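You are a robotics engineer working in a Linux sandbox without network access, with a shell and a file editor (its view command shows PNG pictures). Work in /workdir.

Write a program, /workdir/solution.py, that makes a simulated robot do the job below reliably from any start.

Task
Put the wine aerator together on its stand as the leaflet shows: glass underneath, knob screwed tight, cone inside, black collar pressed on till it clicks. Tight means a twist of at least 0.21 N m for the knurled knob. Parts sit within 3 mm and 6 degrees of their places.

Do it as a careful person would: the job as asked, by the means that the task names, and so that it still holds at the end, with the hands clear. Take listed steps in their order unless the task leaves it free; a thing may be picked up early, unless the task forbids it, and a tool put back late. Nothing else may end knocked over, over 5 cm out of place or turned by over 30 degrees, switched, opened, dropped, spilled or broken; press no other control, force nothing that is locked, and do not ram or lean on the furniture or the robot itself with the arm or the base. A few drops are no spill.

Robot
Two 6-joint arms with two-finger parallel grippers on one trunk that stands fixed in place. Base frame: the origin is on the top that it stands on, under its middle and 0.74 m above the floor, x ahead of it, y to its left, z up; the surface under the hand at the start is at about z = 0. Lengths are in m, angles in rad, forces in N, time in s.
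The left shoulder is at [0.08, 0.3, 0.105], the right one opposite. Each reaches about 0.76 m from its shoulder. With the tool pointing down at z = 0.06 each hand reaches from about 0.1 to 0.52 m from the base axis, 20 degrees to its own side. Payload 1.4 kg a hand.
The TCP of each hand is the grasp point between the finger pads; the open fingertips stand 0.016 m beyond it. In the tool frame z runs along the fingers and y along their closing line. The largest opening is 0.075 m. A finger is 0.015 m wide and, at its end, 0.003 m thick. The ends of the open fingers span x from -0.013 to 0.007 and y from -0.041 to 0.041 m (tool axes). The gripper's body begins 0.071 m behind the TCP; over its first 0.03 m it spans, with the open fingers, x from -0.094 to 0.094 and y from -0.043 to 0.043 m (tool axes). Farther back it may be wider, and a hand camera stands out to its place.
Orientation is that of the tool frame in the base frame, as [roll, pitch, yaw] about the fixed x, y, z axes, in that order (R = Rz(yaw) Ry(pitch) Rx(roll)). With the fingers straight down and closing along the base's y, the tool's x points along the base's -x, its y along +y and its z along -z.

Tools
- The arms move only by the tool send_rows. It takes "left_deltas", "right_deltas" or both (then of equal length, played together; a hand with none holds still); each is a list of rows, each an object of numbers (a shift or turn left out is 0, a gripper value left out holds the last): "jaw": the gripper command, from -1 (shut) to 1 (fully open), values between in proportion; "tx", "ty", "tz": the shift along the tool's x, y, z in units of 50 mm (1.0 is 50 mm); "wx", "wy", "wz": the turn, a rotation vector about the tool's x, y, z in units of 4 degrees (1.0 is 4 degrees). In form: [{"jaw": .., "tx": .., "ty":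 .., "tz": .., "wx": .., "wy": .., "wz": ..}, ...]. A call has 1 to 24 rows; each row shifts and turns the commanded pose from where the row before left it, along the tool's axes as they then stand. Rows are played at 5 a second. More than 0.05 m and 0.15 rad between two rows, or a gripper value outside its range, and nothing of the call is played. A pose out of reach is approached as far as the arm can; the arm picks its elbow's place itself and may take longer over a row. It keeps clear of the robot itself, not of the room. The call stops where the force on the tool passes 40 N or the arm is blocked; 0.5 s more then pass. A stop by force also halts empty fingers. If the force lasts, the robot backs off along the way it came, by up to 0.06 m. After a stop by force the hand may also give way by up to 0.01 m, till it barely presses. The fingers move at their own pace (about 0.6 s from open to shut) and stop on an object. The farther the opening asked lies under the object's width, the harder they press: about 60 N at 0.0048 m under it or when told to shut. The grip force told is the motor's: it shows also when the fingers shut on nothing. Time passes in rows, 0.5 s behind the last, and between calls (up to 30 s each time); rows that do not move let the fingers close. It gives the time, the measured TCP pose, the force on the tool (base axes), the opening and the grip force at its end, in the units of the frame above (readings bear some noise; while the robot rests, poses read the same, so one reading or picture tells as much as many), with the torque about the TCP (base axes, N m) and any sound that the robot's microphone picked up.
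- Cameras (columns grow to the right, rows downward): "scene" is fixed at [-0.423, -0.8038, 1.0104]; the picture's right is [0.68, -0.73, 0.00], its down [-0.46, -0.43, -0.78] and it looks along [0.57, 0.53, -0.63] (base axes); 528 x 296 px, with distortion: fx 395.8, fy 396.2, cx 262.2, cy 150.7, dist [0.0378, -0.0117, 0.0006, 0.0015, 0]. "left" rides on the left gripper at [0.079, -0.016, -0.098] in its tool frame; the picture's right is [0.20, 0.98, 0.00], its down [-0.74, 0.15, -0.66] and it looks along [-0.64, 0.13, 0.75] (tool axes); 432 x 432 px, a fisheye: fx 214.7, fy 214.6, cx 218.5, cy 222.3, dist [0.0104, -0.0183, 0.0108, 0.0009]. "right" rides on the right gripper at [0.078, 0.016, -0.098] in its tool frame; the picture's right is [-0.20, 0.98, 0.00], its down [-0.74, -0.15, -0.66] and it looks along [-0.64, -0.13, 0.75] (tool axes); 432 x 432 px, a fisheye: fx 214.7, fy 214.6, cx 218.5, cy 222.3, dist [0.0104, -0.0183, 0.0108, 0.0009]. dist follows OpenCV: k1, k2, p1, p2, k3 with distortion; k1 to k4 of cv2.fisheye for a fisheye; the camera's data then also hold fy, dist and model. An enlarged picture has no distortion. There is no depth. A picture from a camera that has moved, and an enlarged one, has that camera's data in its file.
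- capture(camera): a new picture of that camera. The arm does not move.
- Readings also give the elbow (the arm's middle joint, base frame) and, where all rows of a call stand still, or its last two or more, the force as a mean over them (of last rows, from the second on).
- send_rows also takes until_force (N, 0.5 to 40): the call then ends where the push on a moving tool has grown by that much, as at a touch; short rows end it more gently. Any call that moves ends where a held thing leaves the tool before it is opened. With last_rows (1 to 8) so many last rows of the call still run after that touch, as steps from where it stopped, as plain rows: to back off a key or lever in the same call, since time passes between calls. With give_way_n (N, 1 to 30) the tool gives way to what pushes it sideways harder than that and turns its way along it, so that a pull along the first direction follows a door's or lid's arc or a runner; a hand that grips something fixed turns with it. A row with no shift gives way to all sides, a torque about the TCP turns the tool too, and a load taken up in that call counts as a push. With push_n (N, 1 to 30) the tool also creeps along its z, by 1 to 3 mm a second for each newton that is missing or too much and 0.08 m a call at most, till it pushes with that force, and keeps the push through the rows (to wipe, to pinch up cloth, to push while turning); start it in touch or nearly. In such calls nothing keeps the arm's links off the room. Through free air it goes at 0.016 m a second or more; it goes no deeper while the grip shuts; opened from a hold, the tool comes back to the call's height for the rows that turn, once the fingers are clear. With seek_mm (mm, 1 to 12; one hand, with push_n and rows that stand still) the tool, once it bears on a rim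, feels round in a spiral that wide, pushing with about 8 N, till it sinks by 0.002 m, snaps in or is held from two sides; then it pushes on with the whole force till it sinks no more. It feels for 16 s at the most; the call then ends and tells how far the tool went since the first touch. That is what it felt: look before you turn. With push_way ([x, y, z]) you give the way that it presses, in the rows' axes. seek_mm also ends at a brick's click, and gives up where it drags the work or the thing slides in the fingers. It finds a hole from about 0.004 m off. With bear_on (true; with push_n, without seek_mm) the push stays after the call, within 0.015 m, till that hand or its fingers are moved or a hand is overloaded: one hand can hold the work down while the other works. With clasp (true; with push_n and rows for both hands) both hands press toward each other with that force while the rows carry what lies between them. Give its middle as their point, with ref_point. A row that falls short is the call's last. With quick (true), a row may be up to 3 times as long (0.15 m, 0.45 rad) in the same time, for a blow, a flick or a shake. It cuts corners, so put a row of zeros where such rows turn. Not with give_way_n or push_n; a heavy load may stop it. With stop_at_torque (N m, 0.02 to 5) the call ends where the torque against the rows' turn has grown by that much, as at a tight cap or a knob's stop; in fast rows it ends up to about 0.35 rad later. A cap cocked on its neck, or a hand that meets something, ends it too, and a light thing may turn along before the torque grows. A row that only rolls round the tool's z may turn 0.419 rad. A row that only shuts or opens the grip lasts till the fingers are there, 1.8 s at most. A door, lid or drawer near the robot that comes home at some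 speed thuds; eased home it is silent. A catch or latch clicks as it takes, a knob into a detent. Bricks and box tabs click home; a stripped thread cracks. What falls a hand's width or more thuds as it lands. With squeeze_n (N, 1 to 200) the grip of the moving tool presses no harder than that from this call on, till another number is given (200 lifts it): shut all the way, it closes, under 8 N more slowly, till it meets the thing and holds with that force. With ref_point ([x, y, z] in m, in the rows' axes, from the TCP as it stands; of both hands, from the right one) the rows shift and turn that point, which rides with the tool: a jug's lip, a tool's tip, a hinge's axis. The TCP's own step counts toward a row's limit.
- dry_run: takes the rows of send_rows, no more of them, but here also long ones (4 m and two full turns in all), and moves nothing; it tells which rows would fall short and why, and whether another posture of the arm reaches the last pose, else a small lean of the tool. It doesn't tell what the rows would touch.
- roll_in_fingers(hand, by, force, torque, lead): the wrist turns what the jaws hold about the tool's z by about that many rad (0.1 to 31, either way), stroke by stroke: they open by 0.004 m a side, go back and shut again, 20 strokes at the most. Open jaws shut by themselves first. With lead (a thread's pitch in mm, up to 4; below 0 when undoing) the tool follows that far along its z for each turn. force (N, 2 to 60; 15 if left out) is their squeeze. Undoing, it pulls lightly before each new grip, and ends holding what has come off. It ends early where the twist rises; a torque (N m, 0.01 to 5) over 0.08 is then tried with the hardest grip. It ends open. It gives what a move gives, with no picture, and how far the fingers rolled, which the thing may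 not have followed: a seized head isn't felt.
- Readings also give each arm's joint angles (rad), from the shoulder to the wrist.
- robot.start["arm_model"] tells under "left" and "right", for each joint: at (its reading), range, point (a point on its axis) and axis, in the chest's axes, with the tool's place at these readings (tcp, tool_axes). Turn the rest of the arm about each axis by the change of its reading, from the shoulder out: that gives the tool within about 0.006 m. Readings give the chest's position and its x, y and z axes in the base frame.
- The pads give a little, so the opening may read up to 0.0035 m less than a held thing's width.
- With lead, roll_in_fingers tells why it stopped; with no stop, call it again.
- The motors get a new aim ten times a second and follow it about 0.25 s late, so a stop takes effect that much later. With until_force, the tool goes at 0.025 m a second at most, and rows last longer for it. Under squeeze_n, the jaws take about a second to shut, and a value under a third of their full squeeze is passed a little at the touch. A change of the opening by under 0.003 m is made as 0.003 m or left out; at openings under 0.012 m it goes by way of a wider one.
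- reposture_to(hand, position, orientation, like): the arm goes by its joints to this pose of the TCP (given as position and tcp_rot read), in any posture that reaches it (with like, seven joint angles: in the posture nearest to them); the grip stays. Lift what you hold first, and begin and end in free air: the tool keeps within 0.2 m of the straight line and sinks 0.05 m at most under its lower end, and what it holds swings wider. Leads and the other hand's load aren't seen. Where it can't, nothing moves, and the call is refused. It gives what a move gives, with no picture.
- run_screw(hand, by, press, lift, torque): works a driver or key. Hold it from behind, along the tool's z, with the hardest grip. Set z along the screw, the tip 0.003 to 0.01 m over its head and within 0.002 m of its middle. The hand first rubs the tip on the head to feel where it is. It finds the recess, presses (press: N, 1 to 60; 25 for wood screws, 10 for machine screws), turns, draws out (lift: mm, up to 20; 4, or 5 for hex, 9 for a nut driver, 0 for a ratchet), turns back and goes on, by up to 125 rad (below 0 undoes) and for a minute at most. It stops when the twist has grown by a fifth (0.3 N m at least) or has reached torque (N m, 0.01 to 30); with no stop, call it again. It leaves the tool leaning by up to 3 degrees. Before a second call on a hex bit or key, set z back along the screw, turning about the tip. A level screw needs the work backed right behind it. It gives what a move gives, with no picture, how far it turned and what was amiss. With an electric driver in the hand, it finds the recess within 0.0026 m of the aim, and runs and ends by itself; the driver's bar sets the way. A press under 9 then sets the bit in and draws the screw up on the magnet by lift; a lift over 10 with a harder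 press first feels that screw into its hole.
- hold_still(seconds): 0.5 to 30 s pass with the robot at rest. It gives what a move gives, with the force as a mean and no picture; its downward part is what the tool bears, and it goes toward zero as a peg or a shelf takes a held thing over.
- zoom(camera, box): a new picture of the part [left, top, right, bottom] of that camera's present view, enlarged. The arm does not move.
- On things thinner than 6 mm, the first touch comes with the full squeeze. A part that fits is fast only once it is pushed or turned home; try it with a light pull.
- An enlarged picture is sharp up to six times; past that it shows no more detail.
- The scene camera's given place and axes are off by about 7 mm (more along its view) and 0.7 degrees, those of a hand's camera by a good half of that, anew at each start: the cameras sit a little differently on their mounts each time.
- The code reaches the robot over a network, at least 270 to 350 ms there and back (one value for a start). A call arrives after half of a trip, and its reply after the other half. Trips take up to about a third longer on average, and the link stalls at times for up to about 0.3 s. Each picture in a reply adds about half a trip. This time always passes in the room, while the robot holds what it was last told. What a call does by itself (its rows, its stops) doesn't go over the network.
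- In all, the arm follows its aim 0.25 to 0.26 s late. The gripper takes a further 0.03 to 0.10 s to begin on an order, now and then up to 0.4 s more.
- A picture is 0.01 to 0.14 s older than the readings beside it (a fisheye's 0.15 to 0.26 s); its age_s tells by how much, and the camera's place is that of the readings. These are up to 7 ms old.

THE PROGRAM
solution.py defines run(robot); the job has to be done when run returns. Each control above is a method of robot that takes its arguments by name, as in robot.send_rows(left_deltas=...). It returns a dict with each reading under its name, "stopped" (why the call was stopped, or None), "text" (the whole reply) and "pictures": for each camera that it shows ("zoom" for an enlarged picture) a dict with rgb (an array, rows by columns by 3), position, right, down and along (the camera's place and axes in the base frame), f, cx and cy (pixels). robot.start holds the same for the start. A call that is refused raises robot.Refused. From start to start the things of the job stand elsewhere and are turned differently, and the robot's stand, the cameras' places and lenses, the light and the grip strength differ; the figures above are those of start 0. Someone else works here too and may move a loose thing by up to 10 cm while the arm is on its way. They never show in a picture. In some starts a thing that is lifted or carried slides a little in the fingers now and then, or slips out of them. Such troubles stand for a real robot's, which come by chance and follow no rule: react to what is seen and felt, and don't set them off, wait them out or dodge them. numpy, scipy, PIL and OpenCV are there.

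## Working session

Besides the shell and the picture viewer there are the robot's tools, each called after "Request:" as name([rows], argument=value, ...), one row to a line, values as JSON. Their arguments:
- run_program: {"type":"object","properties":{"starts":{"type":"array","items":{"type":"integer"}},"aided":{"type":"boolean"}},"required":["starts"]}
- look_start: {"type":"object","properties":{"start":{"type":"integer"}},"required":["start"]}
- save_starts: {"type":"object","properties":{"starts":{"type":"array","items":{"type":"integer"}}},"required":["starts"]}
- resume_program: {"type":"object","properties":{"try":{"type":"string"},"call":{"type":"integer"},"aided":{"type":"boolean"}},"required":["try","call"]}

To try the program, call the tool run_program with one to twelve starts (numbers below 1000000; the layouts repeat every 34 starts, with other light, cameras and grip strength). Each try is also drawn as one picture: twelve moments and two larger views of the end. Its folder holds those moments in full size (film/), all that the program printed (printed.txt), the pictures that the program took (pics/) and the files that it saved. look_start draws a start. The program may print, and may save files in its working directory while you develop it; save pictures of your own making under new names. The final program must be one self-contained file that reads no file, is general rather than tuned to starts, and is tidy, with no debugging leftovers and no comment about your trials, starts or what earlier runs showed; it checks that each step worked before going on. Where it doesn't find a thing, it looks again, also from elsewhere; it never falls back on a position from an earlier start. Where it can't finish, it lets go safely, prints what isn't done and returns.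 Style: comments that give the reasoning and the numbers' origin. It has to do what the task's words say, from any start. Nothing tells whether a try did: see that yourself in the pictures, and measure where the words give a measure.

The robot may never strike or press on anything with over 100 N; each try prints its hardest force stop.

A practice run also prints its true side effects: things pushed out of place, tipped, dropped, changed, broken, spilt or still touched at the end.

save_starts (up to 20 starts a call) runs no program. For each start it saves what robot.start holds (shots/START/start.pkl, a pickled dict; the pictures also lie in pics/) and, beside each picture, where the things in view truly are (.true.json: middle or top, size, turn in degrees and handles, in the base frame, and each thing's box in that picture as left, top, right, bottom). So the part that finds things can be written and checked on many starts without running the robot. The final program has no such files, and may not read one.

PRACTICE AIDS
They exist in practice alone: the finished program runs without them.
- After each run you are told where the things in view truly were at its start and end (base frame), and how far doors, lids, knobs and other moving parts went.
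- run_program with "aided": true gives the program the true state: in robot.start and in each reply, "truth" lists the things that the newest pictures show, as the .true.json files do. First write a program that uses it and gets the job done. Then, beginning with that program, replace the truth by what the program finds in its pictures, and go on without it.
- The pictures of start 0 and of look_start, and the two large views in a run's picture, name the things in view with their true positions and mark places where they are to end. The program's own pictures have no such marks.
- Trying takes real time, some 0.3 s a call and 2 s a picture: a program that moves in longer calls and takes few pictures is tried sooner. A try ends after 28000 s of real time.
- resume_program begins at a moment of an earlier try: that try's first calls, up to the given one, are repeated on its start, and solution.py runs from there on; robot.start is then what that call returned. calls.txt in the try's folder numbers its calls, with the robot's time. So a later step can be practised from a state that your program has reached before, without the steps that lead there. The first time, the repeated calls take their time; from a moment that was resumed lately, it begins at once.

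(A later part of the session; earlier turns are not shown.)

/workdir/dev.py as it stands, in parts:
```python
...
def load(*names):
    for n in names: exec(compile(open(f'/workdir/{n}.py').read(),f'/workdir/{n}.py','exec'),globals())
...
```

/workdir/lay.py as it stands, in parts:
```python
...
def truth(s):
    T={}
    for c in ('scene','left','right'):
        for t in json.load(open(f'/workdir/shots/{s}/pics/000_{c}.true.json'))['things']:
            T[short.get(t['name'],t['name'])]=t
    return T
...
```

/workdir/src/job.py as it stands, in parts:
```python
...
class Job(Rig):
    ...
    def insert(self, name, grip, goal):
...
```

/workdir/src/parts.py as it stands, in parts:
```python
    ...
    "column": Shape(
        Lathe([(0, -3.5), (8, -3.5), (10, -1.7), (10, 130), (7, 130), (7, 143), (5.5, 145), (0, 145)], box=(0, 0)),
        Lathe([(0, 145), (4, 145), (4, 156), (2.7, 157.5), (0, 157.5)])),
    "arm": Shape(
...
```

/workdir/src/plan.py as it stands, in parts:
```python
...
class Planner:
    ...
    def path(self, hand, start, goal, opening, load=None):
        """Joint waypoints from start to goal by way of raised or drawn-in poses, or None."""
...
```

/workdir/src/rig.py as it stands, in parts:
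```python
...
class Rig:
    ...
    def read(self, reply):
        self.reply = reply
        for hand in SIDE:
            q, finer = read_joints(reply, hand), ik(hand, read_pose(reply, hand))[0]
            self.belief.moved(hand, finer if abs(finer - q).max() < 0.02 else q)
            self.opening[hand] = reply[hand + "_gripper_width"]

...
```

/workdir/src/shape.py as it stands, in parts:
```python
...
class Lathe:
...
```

```bash
cd /workdir && cat src/job.py exp/util.py exp/harness.py exp/e8.py exp/e9.py mk.sh dev.py fv.py dims.py t9.py
```

```text
def seat_of(name):
    return shift(*np.array(STEPS[name].seat) / 1000)


def ring(T, radius, low, high):
    return apply(T, [(x * radius, y * radius, z) for x, y in ((1, 0), (-1, 0), (0, 1), (0, -1)) for z in (low, high)])


class Job(Rig):

    def rest_pose(self, hand):
        return np.array([0.0, -0.15, 1.25, 1.2, 0, 0])

    def make_room(self, hand):
        other = OTHER[hand]
        if abs(self.belief.joints[other] - self.rest_pose(other)).max() > 0.1:
            self.travel(other, self.rest_pose(other))

    def pick(self, name, grip, spin, level, rise):
        hand, b = grip.hand, self.belief

        def tool():
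            return b.pose(name) @ spin @ grip.tool

        self.jaws(hand, grip.opening)
        self.travel(hand, self.planner.solve(hand, backed(tool(), STAND_OFF, level))[0])
        b.loosen(name, play_of(name, np.array([2, 2, 0]), np.array([0, 0, 2])))
        if not self.look(hand, [name])[name]:
            raise Trouble(f"the {name} is not where it was")
        self.ease(hand, backed(tool(), 0.04, level))
        self.look(hand, [name])
        self.ease(hand, tool())
        for _ in range(3):
            if self.look(hand, [name])[name] is False:
                self.ease(hand, backed(b.pose(hand), STAND_OFF, level))
                raise Trouble(f"the {name} is not between the fingers")
            if np.linalg.norm(between(b.pose(hand), tool())[:3]) < 0.0013:
                break
            self.ease(hand, tool())
        self.jaws(hand, 0, STEPS[name].squeeze)
        if not -0.005 < self.opening[hand] - grip.width < 0.003:
            raise Trouble(f"the fingers shut to {self.opening[hand]:.4f} m on the {name}")
        b.put(name, hand, inv(grip.tool), play_of(name, 1.3, 2.0))
        self.ease(hand, raised(b.pose(hand), rise))
        if self.look(hand, [name])[name] is False:
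            raise Trouble(f"the {name} is not in the hand")

    def line_up(self, name, hand, goal, height):
        """Bring the held part to hang that high over its seat, by what the hand's camera sees of both."""
        b, step = self.belief, STEPS[name]
        for _ in range(4):
            self.ease(hand, goal(height) @ inv(b.local[name]))
            radius = min(SHAPES[name].high[1] + 0.008, 0.04)
            seen = self.look(hand, [step.on, name], ring(goal(step.depth / 1000), radius, -0.02, 0.03))
            off = between(b.pose(name), goal(height))
            self.say("line up", name, seen, (off[:3] * 1000).round(1), np.degrees(off[3:]).round(1))
            if np.linalg.norm(off[:2]) < 0.001 and np.linalg.norm(off[3:]) < 0.015:
                return

    def bring(self, name, grip, spin):
        hand, b, step = grip.hand, self.belief, STEPS[name]
        depth = step.depth / 1000

        def goal(height):
            return b.pose(step.on) @ seat_of(name) @ shift(z=height) @ spin

        self.travel(hand, self.planner.solve(hand, goal(depth + HOVER) @ inv(b.local[name]))[0])
        b.loosen("base", spread(np.array([1, 1, 0]), np.array([0, 0, 0.7])))
        b.loosen(name, play_of(name, 1, 1.5))
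        for thing in dict.fromkeys(("base", step.on, name)):
            if self.look(hand, [thing])[thing] is False:
                raise Trouble(f"the {thing} is not where it was")
        self.look("scene", [step.on, name])
        self.line_up(name, hand, goal, depth + 0.004)
        return goal

    def insert(self, name, grip, goal):
        hand, b, step = grip.hand, self.belief, STEPS[name]
        depth = step.depth / 1000
        heights = [depth - 0.004, *np.arange(depth - 0.016, 0.004, -0.014), -0.003]
        for height in heights:
            self.ease(hand, goal(height) @ inv(b.local[name]), 0.002, free=False)
            off = between(goal(height), b.pose(name))
            self.say("down", name, round(height * 1000, 1), (off[:3] * 1000).round(1), np.degrees(off[3:]).round(1))
            if off[2] > 0.0025 and height > 0:
                break
        b.loosen(name, play_of(name, 0.5, 1))
        self.look(hand, [name, step.on])
        off = between(goal(0), b.pose(name))
        self.say("end", name, (off[:3] * 1000).round(1), np.degrees(off[3:]).round(1))
        return off[2]

    def let_go(self, name, grip, level):
        hand, b, step = grip.hand, self.belief, STEPS[name]
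        self.ease(hand, b.pose(hand), free=False)
        self.jaws(hand, grip.parting)
        b.put(name, step.on, seat_of(name), play_of(name, np.array([0.7, 0.7, 2]), np.array([1, 1, 2.5])))
        self.ease(hand, backed(b.pose(hand), STAND_OFF, level))
        seen = self.look(hand, [name, step.on])
        off = between(seat_of(name), b.local[name])
        self.say("left", name, seen, (off[:3] * 1000).round(1), np.degrees(off[3:]).round(1))

    def choose(self, name):
        b, p, step = self.belief, self.planner, STEPS[name]
        here, there, things = b.pose(name), b.pose(step.on) @ seat_of(name), p.things([name])
        plans = []
        for grip in grips(name, here[2, 2] < 0.7):
            take = p.visit(name, grip, here, 0.03, things, grip.opening)
            if np.isfinite(take[0]):
                give = p.visit(name, grip, there, step.depth / 1000 + HOVER, things, grip.parting)
                plans.append((grip.cost + take[0] + give[0], grip, take[1:], give[1:]))
        return min(plans, key=lambda plan: plan[0], default=(np.inf, None, None, None))

    def say(self, *a):
        pass
np.set_printoptions(precision=4,suppress=True,linewidth=170)
def err(A,B):
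    return np.r_[1000*(B[:3,3]-A[:3,3]),np.degrees(rotvec(B[:3,:3]@A[:3,:3].T))].round(1)
SHORT={'slate base':'base','drip dish':'dish','small tasting glass':'glass','square column':'column','wooden arm':'arm','knurled knob':'knob','aerator body':'body','spreader cone':'cone','pouring collar':'collar','sediment sieve':'sieve','wine aerator leaflet':'leaflet'}
def tru(r): return {SHORT.get(t['name'],t['name']):t for t in r.get('truth') or []}
def truth_pose(t,name):
    s=SHAPES[name]; R=turn(2,np.radians(t['yaw']))
    if name=='column' and t['tilt']>45: R=R@turn(1,-np.pi/2)
    return pose(p=t['centre'])@R@pose(p=-s.middle)
import pickle,time,traceback,os
class Spy:
    """counts calls, keeps the last truth"""
    def __init__(s,robot): s.robot=robot; s.start=robot.start; s.Refused=robot.Refused; s.n=0; s.truth=tru(robot.start); s.clock=robot.start['clock']
    def __getattr__(s,k):
        f=getattr(s.robot,k)
        def g(**a):
            s.n+=1; r=f(**a); s.truth.update(tru(r)); s.clock=r.get('clock',s.clock); s.last=r
            if k=='send_rows':
                extra=[l for l in r['text'].split('\n') if not l.startswith(('left_','right_','clock','chest','left joints allow','right joints allow'))]
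                if extra: print('   TEXT',s.n,' | '.join(extra)[:400])
            return r
        return g
def dev(base):
  class Dev(base):
    fits=[]
    def say(s,*a): print('%3d %4.0fs cpu%4.0f'%(s.robot.n,s.robot.clock,time.process_time()),*a,flush=True)
    def note(s,view,name,T0,T,q,m,n):
        t=s.robot.truth.get(name); e=''
        if t: e=(1000*(apply(T,SHAPES[name].middle)-t['centre'])).round(0)
        print('      fit%d %s %s q=%.2f m=%.1f n=%d move'%(len(s.fits),view.camera,name,q,m,n),err(T0,T),'vs truth',e)
        im=cv2.imencode('.png',view.rgb)[1]
        s.fits.append(dict(im=im,view={k:getattr(view,k) for k in ('T','f','c','model','dist','size','camera')},name=name,T0=T0,T=T,q=q,m=m,call=s.robot.n,truth=dict(s.robot.truth),
            things={k:s.belief.pose(k) for k in SHAPES if k in s.belief.local},parent=dict(s.belief.parent),hands={h:(s.belief.pose(h),s.opening[h],s.belief.joints[h]+s.belief.correction(h)) for h in SIDE}))
    def dump(s): pickle.dump(s.fits,open('fits.pkl','wb'))
    def checkpoint(s,tag,**extra):
        d=dict(belief=s.belief.__dict__,aim=s.aim,lens={k:{a:getattr(v,a) for a in ('rgb','T','f','c','model','dist','size')} for k,v in s.lens.items()},extra=extra,
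               more={k:v for k,v in s.__dict__.items() if k in ('rest','room','done')})
        pickle.dump(d,open('ck_%s.pkl'%tag,'wb')); s.say('CHECKPOINT',tag)
  return Dev
def restore(cls,robot,path):
    d=pickle.load(open(path,'rb')); s=cls.__new__(cls); s.robot=robot; s.belief=Belief(); s.belief.__dict__.update(d['belief']); s.opening={}
    s.planner=Planner(s.belief,s.opening); s.aim=d['aim']; s.lens={}; s.__dict__.update(d['more'])
    for k,a in d['lens'].items(): s.lens[k]=View.__new__(View); s.lens[k].__dict__.update(a)
    s.read(robot.start); return s,d['extra']
def from_truth(j):
    for n,t in j.robot.truth.items():
        j.belief.put(n,None,truth_pose(t,n),play_of(n,np.array([8,8,.3]),np.array([.2,.2,3])) if n!='column' else spread(np.array([.3,8,8]),np.array([3,.2,.2])))
def run(robot):
    j=dev(Job)(Spy(robot))
    try:
        from_truth(j)
        for h in SIDE: j.find_fingers(h)
        for n in ('base','column','body','arm','collar','dish'): j.look('scene',[n])
        for h in SIDE:
            v=j.blank(h)
            for n in ('base','arm','body','collar','column','dish'): j.measure(v,n)
        for name in ('dish','glass','column','arm','knob'):
            cost,grip,take,give=j.choose(name); j.say(name,cost,grip.hand,grip.tool[:3,2],take[1],give[1])
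            j.make_room(grip.hand)
            j.pick(name,grip,*take,0.03); j.say('picked',j.opening,err(inv(grip.tool),j.belief.local[name]))
            goal=j.bring(name,grip,give[0])
            if name=='knob': j.checkpoint('knob',grip=grip.__dict__,give=give); break
            j.insert(name,grip,goal)
            j.let_go(name,grip,give[1]); j.checkpoint(name); j.dump()
    except Exception: traceback.print_exc()
    j.dump()
def run(robot):
    j=Rig(robot); h='right'; LOG=[]; rng=np.random.default_rng(0)
    def down(r,yaw,z,t): return shift(.06,-.3)@turn(2,yaw)@shift(r,0,z)@turn(1,np.pi-np.radians(t))
    for r,z in ((.25,.2),(.38,.2),(.52,.16)):
        q0=ik(h,down(r,-.1,z,35))[0]; j.play(h,np.linspace(j.belief.joints[h],q0,15))
        band=np.array([0.005,0.003+0.03*r,-0.010,0.009,0.0085,0.007])
        for rep in range(2):
          for s in (1,-1):
            j.play(h,[q0+s*5*band]*2+list(np.linspace(q0+s*5*band,q0,8))); LOG.append(('lag',r,s,j.belief.joints[h]-q0))
        for rep in range(6):
          for k,(a,b,n) in enumerate(((1.4,.4,9),(2.2,.4,12),(2.2,.4,20),(1.7,.5,16))):
            g=q0+rng.normal(0,.006,6); far=g+rng.choice([-1,1],6)*band*2.5
            size=np.r_[np.linspace(a,b,n),0]*(-1)**np.arange(n+1)
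            j.play(h,np.vstack([far,far,g+size[:,None]*band])); LOG.append((k,r,between(fk(h,g),fk(h,j.belief.joints[h])),j.belief.joints[h]-g))
    pickle.dump(LOG,open('log.pkl','wb'))
#!/bin/bash
# usage: mk.sh [exp files...]  -> solution.py (core + dev files)
cat src/{kin,cam,shape,parts,body,spec,fit,belief,plan,rig,job}.py "$@" > solution.py
import sys,pickle,os
from sheet import sheet
def load(*names):
    for n in names: exec(compile(open(f'/workdir/{n}.py').read(),f'/workdir/{n}.py','exec'),globals())
load('src/kin','src/cam','exp/util')
def rect(v,T,xr,yr,ppm=5,grid=10,gamma=0.7):
    """picture of the plane z=0 of frame T, x right, y up, in mm"""
    xs=np.arange(xr[0],xr[1],1/ppm); ys=np.arange(yr[1],yr[0],-1/ppm)
    X,Y=np.meshgrid(xs,ys); u=v.project(apply(T,np.stack([X,Y,0*X],-1).reshape(-1,3)/1000)).reshape(X.shape+(2,)).astype(np.float32)
    im=cv2.remap(v.rgb,u[...,0],u[...,1],cv2.INTER_CUBIC); im=(255*(im/255)**gamma).astype(np.uint8); o=im.copy()
    for x in range(int(np.ceil(xr[0]/grid))*grid,int(xr[1]),grid):
        c=int(round((x-xr[0])*ppm)); o[:,c]=(0,255,255); cv2.putText(im,str(x),(c+2,12),0,0.4,(0,0,255),1); cv2.putText(o,str(x),(c+2,12),0,0.4,(0,0,255),1)
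    for y in range(int(np.ceil(yr[0]/grid+1e-6))*grid,int(yr[1]),grid):
        c=int(round((yr[1]-y)*ppm)); o[c]=(0,255,255); cv2.putText(im,str(y),(0,c-2),0,0.4,(0,0,255),1); cv2.putText(o,str(y),(0,c-2),0,0.4,(0,0,255),1)
    return cv2.addWeighted(im,0.7,o,0.3,0)
load('src/shape','src/parts','src/body','src/spec','src/fit','src/belief','src/plan','src/rig','src/job')
def truth_pose(t,name):
    s=SHAPES[name]; R=turn(2,np.radians(t['yaw']))
    if name=='column' and t['tilt']>45: R=R@turn(1,-np.pi/2)
    return pose(p=t['centre'])@R@pose(p=-s.middle)
def overlay(v,items,k=2,gamma=0.7,others=()):
    im=cv2.resize((255*(v.rgb/255)**gamma).astype(np.uint8),None,fx=k,fy=k,interpolation=cv2.INTER_CUBIC)
    for i,(s,T) in enumerate(items):
        E=outline(v,s,T,others,3.0); u=(v.project(apply(T,E[:,:3]))+0.5)*k-0.5
        for p in u: cv2.circle(im,(int(p[0]*16),int(p[1]*16)),12,[(0,255,0),(255,0,255),(0,255,255),(255,128,0)][i%4],-1,cv2.LINE_AA,4)
    return im
def cam_cov(v,T,pos=0.004,ang=0.05):
    # uncertainty of a thing's pose that follows from the camera's
    d=T[:3,3]-v.T[:3,3]; A=np.eye(6); A[:3,3:]=-np.cross(np.eye(3),d)
    return A@np.diag([pos**2]*3+[ang**2]*3)@A.T
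from dev import *
def fview(f):
    v=View.__new__(View); v.__dict__.update(f['view']); v.rgb=cv2.imdecode(f['im'],1); return v
def scr(f):
    o=[(SHAPES[k],T,-0.0003) for k,T in f['things'].items() if k!=f['name']]
    for h,(T,w,q) in f['hands'].items(): o.append((gripper(round(w*1000)),T,0.0006))
    return o
def fshape(f): return SHAPES[f['name']] if f['name'] in SHAPES else gripper(round(f['hands'][f['name']][1]*1000),True)
def draw(f,both=False):
    v=fview(f); s=fshape(f)
    return overlay(v,[(s,f['T'])]+([(s,f['T0'])] if both else []),others=scr(f) if f['name'] in SHAPES else ())
if __name__=='__main__':
    F=pickle.load(open('runs/%s/fits.pkl'%sys.argv[1],'rb')); ids=[a for a in sys.argv[2:]]
    ims=[(255*(fview(F[int(i[1:])]).rgb/255)**.7) if i[0]=='r' else draw(F[int(i.strip('b'))],i[0]=='b') for i in ids]
    n=len(ims); cols=2 if n<=4 else 3 if n<=9 else 4
    sheet(ims,'tmp/a.png',cols,{2:640,3:500,4:390}[cols],labels=ids)
from fv import *
import copy
def params(shape):
    out=[]
    for k,s in enumerate(shape.solids):
        for c in (0,1):
            vals=s.rz[:,c]; seen=set()
            for i in range(len(vals)):
                if i in seen or (c==0 and vals[i]==0): continue
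                grp=[j for j in range(len(vals)) if abs(vals[j]-vals[i])<1e-9 and (c==1 and vals[i] in (vals.min(),vals.max()) or abs(j-i) in (0,1,len(vals)-1))]
                seen|=set(grp)
                out.append((k,c,grp,0.00002 if c==1 and abs(vals[i]-FIX/1000)<1e-7 else 0.001))
        if s.at[0]!=0: out.append((k,'at',0,0.002))
    return out
def build(shape,P,x):
    sh=copy.copy(shape); sh.solids=[copy.copy(s) for s in shape.solids]
    for s in sh.solids: s.rz=s.rz.copy(); s.at=s.at.copy(); s.table=None
    for (k,c,g,_),d in zip(P,x):
        if c=='at': sh.solids[k].at[0]+=d
        else: sh.solids[k].rz[g,c]+=d
    return sh
def optimise(n,D,iters=(3,3,2.5,2,2,1.5,1.5,1.5),width=None):
    shape=PARTS[n]; P=params(shape); x=np.zeros(len(P)); sig=np.array([p[3] for p in P])
    for i,(k,c,g,_) in enumerate(P):
        if c==0 and width and abs(shape.solids[k].rz[g[0],0]-width/1000)<1e-6: sig[i]=0.0001
    for reach in iters:
        sh=build(shape,P,x); var=[build(shape,P,x+1e-8*e) for e in np.eye(len(P))]
        A=np.diag(1/sig**2); b=-x/sig**2; keep=[]
        for d in D:
            v,T=d['v'],d['T']; eye=apply(inv(T),v.T[:3,3]); step=2.7*np.linalg.norm(eye)/v.f[0]
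            E=sh.edges(eye,step); u=v.project(apply(T,E[:,:3]))
            m=(E[:,6]>0)&(u>3).all(1)&(u<v.size-4).all(1)
            if not sh.clear: m&=~sh.hides(E[:,:3],eye)
            for other,To,slack in d.get('others',()): m&=~other.hides(apply(inv(To)@T,E[:,:3]),apply(inv(To),v.T[:3,3]),slack)
            W,u,nn=in_picture(v,T,E[m]); dd,w=nearest_edges(v,u,nn,reach)
            Jt=np.stack([((v.project(W+1e-5*e)-u)*nn).sum(1)/1e-5 for e in np.eye(3)],1); J=np.c_[Jt,np.cross(W-T[:3,3],Jt)]
            K=np.stack([(((s.edges(eye,step)[m,:3]-E[m,:3])@T[:3,:3].T)*Jt).sum(1)/1e-8 for s in var],1)
            k=w*E[m,6]/(1+(dd/(reach/2))**2)**2/2
            info=np.linalg.inv(d['cov']); off=np.r_[T[:3,3]-d['T0'][:3,3],rotvec(T[:3,:3]@d['T0'][:3,:3].T)]
            Hi=np.linalg.inv((J.T*k)@J+info); g=(J.T*k)@dd-info@off; B=(J.T*k)@K
            A+=(K.T*k)@K-B.T@Hi@B; b+=(K.T*k)@dd-B.T@Hi@g; keep.append((Hi,g,B)); d['q']=2*k.sum()/E[m,6].sum()
        dx=np.linalg.solve(A,b); x+=dx
        for d,(Hi,g,B) in zip(D,keep): d['T']=nudge(d['T'],Hi@(g-B@dx),d['T'][:3,3])
    sh=build(shape,P,x); sd=np.sqrt(np.diag(np.linalg.inv(A))); S=build(shape,P,sd)
    for s,s2,s0 in zip(sh.solids,S.solids,shape.solids):
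        print(n,'at %.1f'%(s.at[0]*1000),' '.join('(%.1f,%.1f|%.1f,%.1f)'%(*a*1000,*(b-c)*1000) for a,b,c in zip(s.rz,s2.rz,s0.rz)))
    print('   q',np.round([d['q'] for d in D],2))
    return sh

if __name__=='__main__':
    import glob
    n=sys.argv[1]; FIX=float(sys.argv[2]); W=float(sys.argv[3]); dz=float(sys.argv[4]); D=[]
    for pat in sys.argv[5:]:
      for run in sorted(glob.glob('runs/%s*/fits.pkl'%pat)):
        for f in pickle.load(open(run,'rb')):
            if f['name']==n and f['q']>0.22 and f['view']['camera']!='scene':
                v=fview(f); T=f['T']@shift(z=dz/1000); D.append(dict(v=v,T=T,T0=T,cov=cam_cov(v,T,0.002,0.008)+play_of(n,.5,.3),others=scr(f),f=f))
    D=D[::max(1,len(D)//45)]; print(len(D))
    sh=optimise(n,D,width=W)
    pick=D[::max(1,len(D)//6)][:6]
    sheet([overlay(d['v'],[(sh,d['T'])],others=d['others']) for d in pick],'tmp/a.png',3,520)
from dev import *
import lay,time
def world(s):
    T=lay.truth(s)
    for k in (s+34,s-34):
        if 0<=k<40: T={**lay.truth(k),**T}
    b=Belief()
    for h in SIDE: b.joints[h]=np.array([0,0,1.2,1.2,0,0.])
    for n,t in T.items(): b.put(n,None,truth_pose(t,n),spread(0,0))
    return b
if __name__=='__main__':
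  for s in range(34):
    b=world(s); p=Planner(b,{'left':.075,'right':.075}); o=[]; t0=time.time()
    for name,st in STEPS.items():
        seat=shift(*np.array(st.seat)/1000)
        if name in b.local:
            goal=b.pose(st.on)@seat; things=p.things([name]); R=[]; pk={h:0 for h in SIDE}; pl=dict(pk)
            for g in grips(name,name=='column'):
                a=p.visit(name,g,b.pose(name),0.03,things,g.opening); c=p.visit(name,g,goal,st.depth/1000+0.018,things,g.parting)
                pk[g.hand]+=a[0]<9; pl[g.hand]+=c[0]<9
                R.append((g.cost+a[0]+c[0],g))
            c,g=min(R,key=lambda r:r[0]); lean=np.degrees(np.arctan2(g.tool[0,2]*-np.sign(g.tool[1,1])*-1,-g.tool[2,2]))
            o.append('%s%+3d %.1f'%(g.hand[0],lean,c) if c<99 else '[%d%d>%d%d]  '%(min(pk['left'],9),min(pk['right'],9),min(pl['left'],9),min(pl['right'],9)))
        else: o.append('   ?    ')
        b.put(name,st.on,seat,spread(0,0))
    print('%2d'%s,' | '.join(o),'%.0fs'%(time.time()-t0),flush=True)
```

View /workdir/start0/pics/000_scene.png

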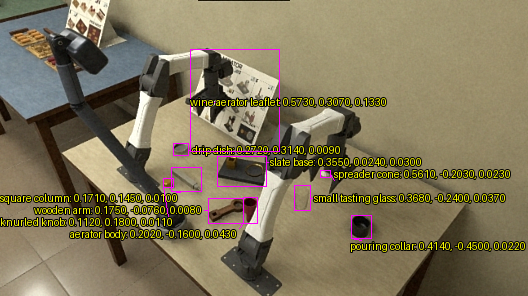

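```bash
cd /workdir && python - <<'E'
import re
s=open('src/parts.py').read()
s=s.replace("Lathe([(0, -3.5), (8, -3.5), (10, -1.7), (10, 130), (7, 130), (7, 143), (5.5, 145), (0, 145)], box=(0, 0))","Lathe([(0, 0), (8.3, 0), (10, 1.7), (10, 130), (7, 130), (7, 143.9), (5.6, 145), (0, 145)], box=(0, 0))")
s=s.replace("Lathe([(0, 145), (4, 145), (4, 156), (2.7, 157.5), (0, 157.5)])","Lathe([(0, 145), (3.9, 145), (3.9, 157.7), (2.7, 159), (0, 159)])")
open('src/parts.py','w').write(s)
E
ls runs; cat lay.py; python dims.py column 130 10 0 017 016 2>&1 | tail; python - <<'E'
import sys; sys.path.insert(0,'/workdir')
import os; os.chdir('/workdir')
import lay
for n,t in lay.truth(0).items(): print(n,t)
E
```

```text
002_start1
004_start1
005_start10
006_start30
007_start27
008_start30
009_start13
009_start14
009_start22
009_start3
010_start21
010_start27
010_start28
010_start5
011_start3
012_start32
012_start4
012_start8
013_start0
013_start5
014_start0
015_start14
015_start28
016_start13
016_start14
016_start28
017_start14
017_start28
import json, numpy as np, pickle
short={'slate base':'base','drip dish':'dish','small tasting glass':'glass','square column':'column','wooden arm':'arm','knurled knob':'knob','aerator body':'body','spreader cone':'cone','pouring collar':'collar','sediment sieve':'sieve','wine aerator leaflet':'leaflet'}
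def truth(s):
    T={}
    for c in ('scene','left','right'):
        for t in json.load(open(f'/workdir/shots/{s}/pics/000_{c}.true.json'))['things']:
            T[short.get(t['name'],t['name'])]=t
    return T
if __name__=='__main__':
  print('   ',' '.join(f'{k:8s}' for k in short.values()))
  for s in range(40):
    T=truth(s)
    o=[]
    for k in short.values():
        if k not in T: o.append('  --    '); continue
        c=np.array(T[k]['centre'][:2])
        o.append('%3d/%3d '%(100*np.linalg.norm(c-[.06,.3]),100*np.linalg.norm(c-[.06,-.3])))
    b=T['base']
    print('%2d '%s,' '.join(o),b['centre'][:2],b['yaw'],[k for k in T if k not in short.values()],[k for k in T if T[k]['tilt']!=0 and k!='column'], {k:T[k]['size'] for k in T if T[k]['size']!=truth(0)[k]['size']})
22
column at 0.0 (0.0,-0.1|0.0,0.4) (8.3,-0.1|0.7,0.4) (10.0,1.5|0.0,0.4) (10.0,130.0|0.0,0.0) (7.0,130.0|0.0,0.0) (7.0,144.4|0.0,0.3) (5.4,145.9|0.1,0.2) (0.0,145.9|0.0,0.2)
column at 0.0 (0.0,145.0|0.0,1.0) (3.9,145.0|0.0,1.0) (3.9,158.3|0.0,0.2) (2.7,159.1|0.3,0.3) (0.0,159.1|0.0,0.3)
   q [0.52 0.43 0.47 0.49 0.53 0.64 0.63 0.49 0.47 0.53 0.36 0.41 0.38 0.49 0.37 0.38 0.47 0.44 0.37 0.36 0.54 0.22]
base {'name': 'slate base', 'centre': [0.355, 0.024, 0.03], 'size': [0.18, 0.11, 0.06], 'yaw': -62.0, 'tilt': 0, 'foot_top_z': [0.0, 0.06], 'box': [369, 34, 461, 176]}
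dish {'name': 'drip dish', 'centre': [0.272, 0.314, 0.009], 'size': [0.06, 0.06, 0.017], 'yaw': 172.0, 'tilt': 0, 'foot_top_z': [0.0, 0.017]}
glass {'name': 'small tasting glass', 'centre': [0.368, -0.24, 0.037], 'size': [0.052, 0.051, 0.074], 'yaw': -19.0, 'tilt': 0, 'foot_top_z': [0.0, 0.074], 'box': [244, 88, 328, 166]}
column {'name': 'square column', 'centre': [0.171, 0.145, 0.01], 'size': [0.02, 0.02, 0.159], 'yaw': 90.0, 'tilt': 90, 'foot_top_z': [0.0, 0.02]}
arm {'name': 'wooden arm', 'centre': [0.175, -0.076, 0.008], 'size': [0.132, 0.05, 0.016], 'yaw': -15.0, 'tilt': 0, 'foot_top_z': [0.0, 0.017]}
body {'name': 'aerator body', 'centre': [0.202, -0.16, 0.043], 'size': [0.046, 0.046, 0.086], 'yaw': -178.0, 'tilt': 0, 'foot_top_z': [0.0, 0.086]}
cone {'name': 'spreader cone', 'centre': [0.561, -0.203, 0.023], 'size': [0.036, 0.036, 0.045], 'yaw': 127.0, 'tilt': 0, 'foot_top_z': [0.0, 0.045]}
sieve {'name': 'sediment sieve', 'centre': [0.348, -0.128, 0.012], 'size': [0.056, 0.056, 0.023], 'yaw': 177.0, 'tilt': 0, 'foot_top_z': [0.0, 0.023], 'box': [332, 49, 405, 127]}
knob {'name': 'knurled knob', 'centre': [0.112, 0.18, 0.011], 'size': [0.032, 0.032, 0.022], 'yaw': -41.0, 'tilt': 0, 'foot_top_z': [0.0, 0.022]}
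collar {'name': 'pouring collar', 'centre': [0.414, -0.45, 0.022], 'size': [0.056, 0.056, 0.044], 'yaw': -85.0, 'tilt': 0, 'foot_top_z': [0.0, 0.044], 'box': [72, 170, 129, 232]}
leaflet {'name': 'wine aerator leaflet', 'centre': [0.573, 0.307, 0.133], 'size': [0.42, 0.193, 0.265], 'yaw': -91.0, 'tilt': 0, 'foot_top_z': [0.0, 0.265], 'box': [414, 154, 463, 260]}
```

```bash
cd /workdir && ls runs/017_start28 | head -30; grep -v "fit[0-9]" runs/017_start28/printed.txt | cut -c1-220 | tail -60; python - <<'E'
import pickle
F=pickle.load(open('/workdir/runs/017_start28/fits.pkl','rb'))
for n,t in F[-1]['truth'].items(): print(n,{k:t[k] for k in ('centre','size','yaw','tilt','foot_top_z')})
E
```

```text
calls.txt
ck_arm.pkl
ck_column.pkl
ck_dish.pkl
ck_glass.pkl
ck_knob.pkl
film
film.png
fits.pkl
pics
printed.txt
solution.py
  6    0s cpu   3 dish 1.0280990887004782 left [ 0.1736  0.     -0.9848] False False
 21   41s cpu   4 picked {'left': 0.0578, 'right': 0.0751} [-0.9  0.5 -0.2 -0.2 -0.3  0. ]
 28   58s cpu   5 line up dish {'base': True, 'dish': True} [ 0.8 -0.7  2.3] [-0.2 -0.4 -0.1]
 30   62s cpu   6 line up dish {'base': True, 'dish': True} [-0.1  0.5 -1.9] [0.2 0.3 0.2]
 31   67s cpu   6 down dish 2.0 [ 0.4 -0.4  1. ] [ 0.  -0.1  0.2]
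 32   71s cpu   6 down dish -3.0 [0.3 0.3 3.8] [-0.1  0.   0.2]
 33   71s cpu   6 end dish [ 0.4 -0.2  1. ] [-1.2 -0.8  0.2]
 37   82s cpu   7 left dish {'dish': True, 'base': True} [0.1 0.4 0.4] [-0.1  0.2 -0. ]
 37   82s cpu   7 CHECKPOINT dish
 37   82s cpu   7 glass 0.6621185396046183 right [ 0.4695  0.     -0.8829] False False
 50  118s cpu   8 picked {'left': 0.0718, 'right': 0.0497} [ 0.1 -0.6 -0.3  0.6 -1.2 -0.3]
 59  138s cpu   9 line up glass {'dish': True, 'glass': True} [-1.   0.  -1.2] [-0.   0.2  0.2]
 61  142s cpu   9 line up glass {'dish': True, 'glass': True} [1.  1.5 1.5] [ 0.4 -0.3 -0.1]
 63  147s cpu   9 line up glass {'dish': True, 'glass': True} [-0.3  0.3  0.8] [0.2 0.1 0.1]
 64  151s cpu   9 down glass 9.0 [-0.1  0.9  1.3] [ 0.3 -0.2 -0. ]
 65  156s cpu   9 down glass -3.0 [2.1 1.9 4.8] [ 0.4 -0.5  0. ]
 66  156s cpu   9 end glass [1.8 2.2 0.9] [-0.  -0.2  0.1]
 70  166s cpu  10 left glass {'glass': True, 'dish': True} [0.1 0.9 1.4] [ 0.3  0.4 -0. ]
 70  166s cpu  10 CHECKPOINT glass
 70  166s cpu  10 column 1.869779224375513 left [ 0.9659  0.     -0.2588] False False
 85  206s cpu  11 picked {'left': 0.0197, 'right': 0.0616} [-0.3  0.5 -0.2 -1.4  0.1 -0.4]
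 93  225s cpu  12 line up column {'base': True, 'column': True} [ 0.7 -1.5  2.5] [-0.2  0.1  0.2]
 95  229s cpu  12 line up column {'base': True, 'column': True} [ 1.3 -0.3  0.8] [-0.1 -0.6  0.1]
 97  233s cpu  12 line up column {'base': True, 'column': True} [ 0.2  0.1 -0.3] [ 0.2 -0.   0.1]
 98  238s cpu  12 down column 39.3 [ 0.3 -0.3  0.7] [0.  0.1 0.2]
 99  243s cpu  12 down column 27.3 [ 0.9 -1.5  6.3] [-0.5 -0.4 -0.1]
100  243s cpu  12 end column [ 1.8 -1.2 33.9] [-0.5 -0.5  0. ]
104  254s cpu  13 left column {'column': True, 'base': True} [-0.1 -0.1 -3.5] [-0.  -0.1 -0.8]
104  254s cpu  13 CHECKPOINT column
104  254s cpu  13 arm 1.5612874587511234 left [ 0.4695  0.     -0.8829] False False
120  294s cpu  14 picked {'left': 0.0232, 'right': 0.0616} [ 1.   0.4  0.6  0.1 -0.1  0. ]
129  316s cpu  15 line up arm {'column': True, 'arm': True} [0.4 0.1 0.5] [-0.2 -0.1  0.1]
130  320s cpu  15 down arm 21.5 [-0.1 -0.6  1.1] [ 0.  -0.1 -0. ]
131  325s cpu  15 down arm 9.5 [-0.2  0.5  0.4] [ 0.1 -0.1 -0. ]
132  330s cpu  15 down arm -3.0 [0.  0.2 3. ] [-0.3 -0.2  0. ]
133  330s cpu  16 end arm [-0.3  0.5 -1. ] [-0.   0.1  0.1]
137  341s cpu  16 left arm {'arm': True, 'column': True} [-0.9  0.2 -1.9] [ 0.   2.2 -0.2]
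137  341s cpu  16 CHECKPOINT arm
137  341s cpu  16 knob 0.32425240888652684 right [ 0.5878  0.     -0.809 ] False False
150  376s cpu  18 picked {'left': 0.0359, 'right': 0.0311} [-0.4  0.3 -0.1 -0.3 -0.2  0.2]
158  392s cpu  19 line up knob {'column': True, 'knob': True} [0.3 0.5 5.3] [ 0.3 -0.4  0. ]
158  392s cpu  19 CHECKPOINT knob
base {'centre': [0.362, 0.028, 0.03], 'size': [0.18, 0.11, 0.06], 'yaw': -68.0, 'tilt': 0, 'foot_top_z': [0.0, 0.06]}
dish {'centre': [0.377, -0.008, 0.029], 'size': [0.06, 0.06, 0.017], 'yaw': -47.0, 'tilt': 0, 'foot_top_z': [0.02, 0.037]}
glass {'centre': [0.38, -0.007, 0.061], 'size': [0.052, 0.051, 0.074], 'yaw': -178.0, 'tilt': 0, 'foot_top_z': [0.024, 0.098]}
column {'centre': [0.343, 0.074, 0.1], 'size': [0.02, 0.02, 0.159], 'yaw': -68.0, 'tilt': 0, 'foot_top_z': [0.02, 0.179]}
arm {'centre': [0.362, 0.028, 0.157], 'size': [0.132, 0.05, 0.016], 'yaw': -68.0, 'tilt': 2, 'foot_top_z': [0.146, 0.168]}
body {'centre': [0.393, -0.257, 0.043], 'size': [0.046, 0.046, 0.086], 'yaw': 165.0, 'tilt': 0, 'foot_top_z': [0.0, 0.086]}
cone {'centre': [0.489, -0.156, 0.023], 'size': [0.036, 0.036, 0.045], 'yaw': 64.0, 'tilt': 0, 'foot_top_z': [0.0, 0.045]}
sieve {'centre': [0.205, -0.312, 0.012], 'size': [0.056, 0.056, 0.023], 'yaw': -83.0, 'tilt': 0, 'foot_top_z': [0.0, 0.023]}
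knob {'centre': [0.344, 0.074, 0.185], 'size': [0.032, 0.032, 0.022], 'yaw': 84.0, 'tilt': 0, 'foot_top_z': [0.174, 0.196]}
collar {'centre': [0.249, -0.217, 0.022], 'size': [0.056, 0.056, 0.044], 'yaw': -96.0, 'tilt': 0, 'foot_top_z': [0.0, 0.044]}
leaflet {'centre': [0.622, 0.249, 0.133], 'size': [0.42, 0.193, 0.265], 'yaw': -93.0, 'tilt': 0, 'foot_top_z': [0.0, 0.265]}
```

View /workdir/tmp/a.png

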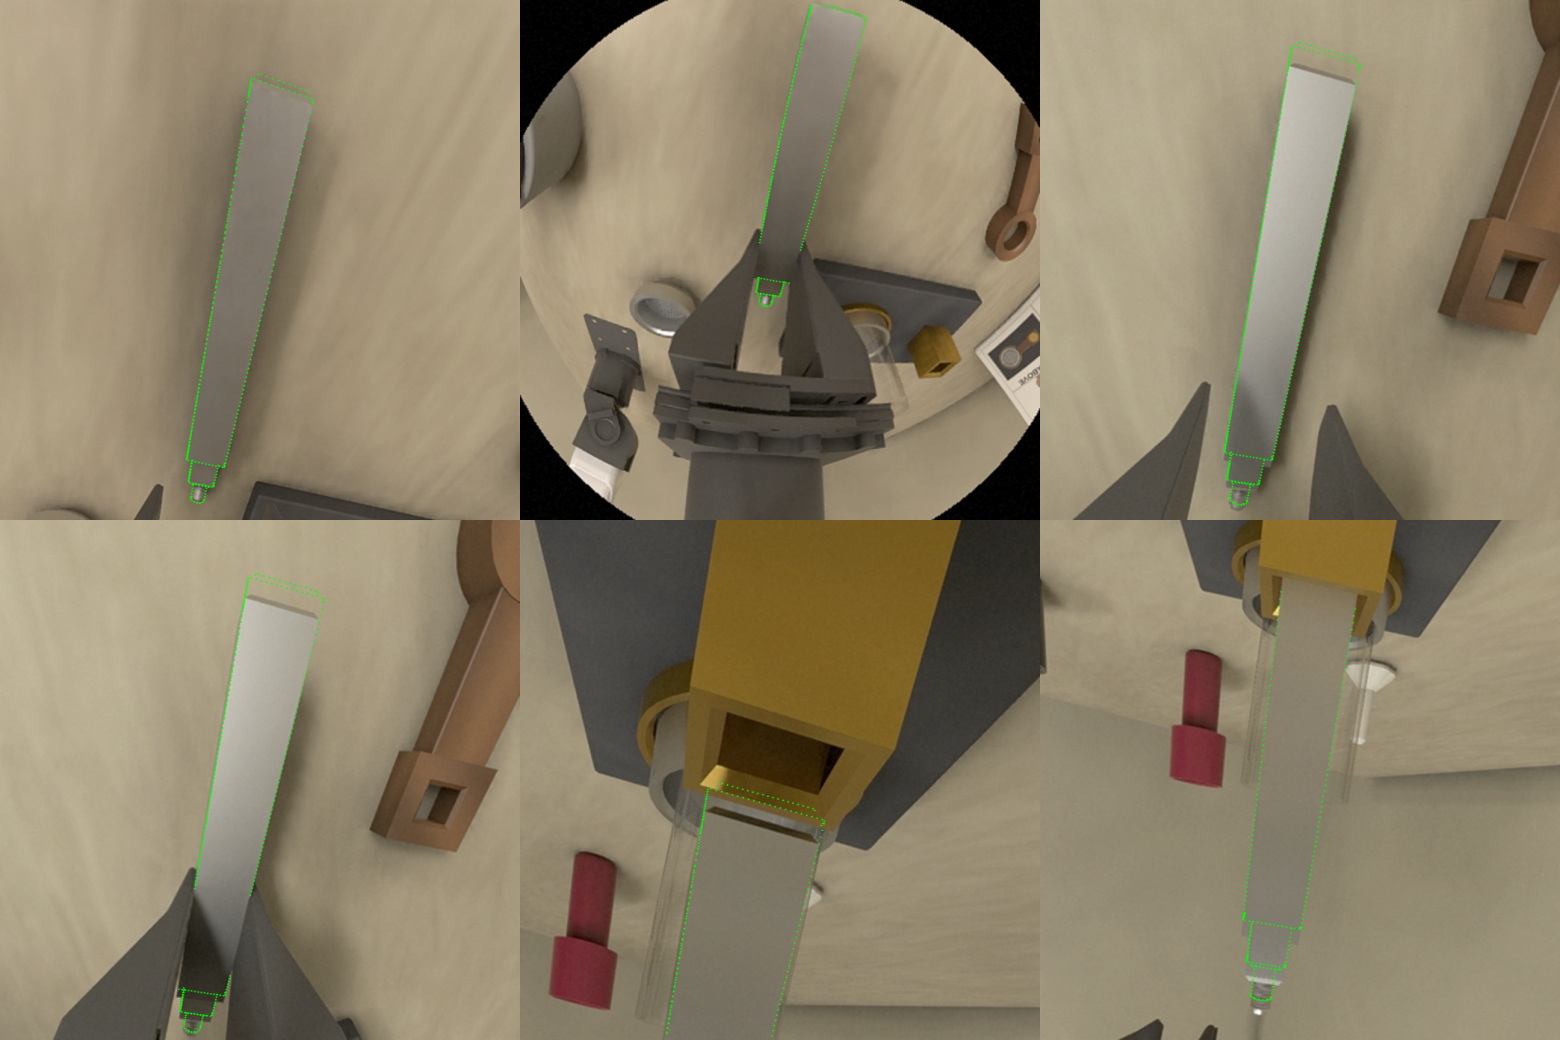

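```bash
cd /workdir && python dims.py column 130 10 3.5 017 016 2>&1 | tail -4; cp tmp/a.png tmp/b.png; python dims.py base 20 55 0 017 016 2>&1 | tail -5; python dims.py arm 0 17 0 017 016 2>&1 | tail -5; python dims.py knob 0 16 0 017 016 2>&1 | tail -3
```

```text
22
column at 0.0 (0.0,-0.0|0.0,0.4) (8.3,-0.0|0.9,0.4) (10.0,1.5|0.0,0.3) (10.0,130.0|0.0,0.0) (7.0,130.0|0.0,0.0) (7.0,143.9|0.0,0.1) (5.7,144.8|0.1,0.1) (0.0,144.8|0.0,0.1)
column at 0.0 (0.0,144.8|0.0,0.2) (3.9,144.8|0.0,0.2) (3.9,157.7|0.0,0.2) (2.9,159.0|0.2,0.2) (0.0,159.0|0.0,0.2)
   q [0.47 0.43 0.43 0.46 0.53 0.67 0.71 0.57 0.55 0.7  0.46 0.47 0.45 0.48 0.43 0.42 0.58 0.55 0.32 0.35 0.53 0.29]
22
base at 0.0 (0.0,3.4|0.0,0.2) (54.9,3.4|0.1,0.2) (54.9,19.3|0.1,0.0) (54.4,20.0|0.1,0.0) (0.0,20.0|0.0,0.0)
base at -50.3 (10.3,20.0|0.1,0.0) (16.0,20.0|0.0,0.0) (16.0,63.2|0.0,0.1) (13.8,63.2|0.1,0.1) (10.3,57.9|0.1,0.2)
base at 40.0 (30.5,20.0|0.0,0.0) (35.0,20.0|0.0,0.0) (35.0,26.0|0.0,0.0) (32.5,26.0|0.0,0.0) (30.5,23.9|0.0,0.1)
   q [0.32 0.54 0.61 0.62 0.67 0.52 0.32 0.39 0.51 0.58 0.58 0.64 0.68 0.48 0.53 0.55 0.53 0.54 0.48 0.51 0.47 0.51]
12
arm at 0.0 (8.7,-0.0|0.1,0.0) (16.9,-0.0|0.1,0.0) (16.9,16.4|0.1,0.1) (8.6,16.4|0.0,0.1) (7.1,15.0|0.0,0.1) (7.1,1.6|0.0,0.1)
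arm at 42.0 (0.0,-0.0|0.0,0.0) (11.9,-0.0|0.0,0.0) (11.9,15.3|0.0,0.1) (0.0,15.3|0.0,0.1)
arm at 89.6 (15.0,-0.0|0.1,0.0) (25.8,-0.0|0.1,0.0) (25.8,16.5|0.1,0.1) (17.1,16.5|0.1,0.1) (15.0,14.5|0.1,0.1)
   q [0.46 0.39 0.63 0.65 0.63 0.65 0.64 0.68 0.61 0.56 0.6  0.55]
6
knob at 0.0 (0.0,0.0|0.0,0.0) (11.0,0.0|0.0,0.0) (11.0,6.0|0.0,0.0) (16.0,6.0|0.1,0.0) (16.0,19.4|0.1,0.1) (14.0,22.0|0.1,0.1) (0.0,22.0|0.0,0.1)
   q [0.45 0.46 0.51 0.61 0.61 0.55]
```

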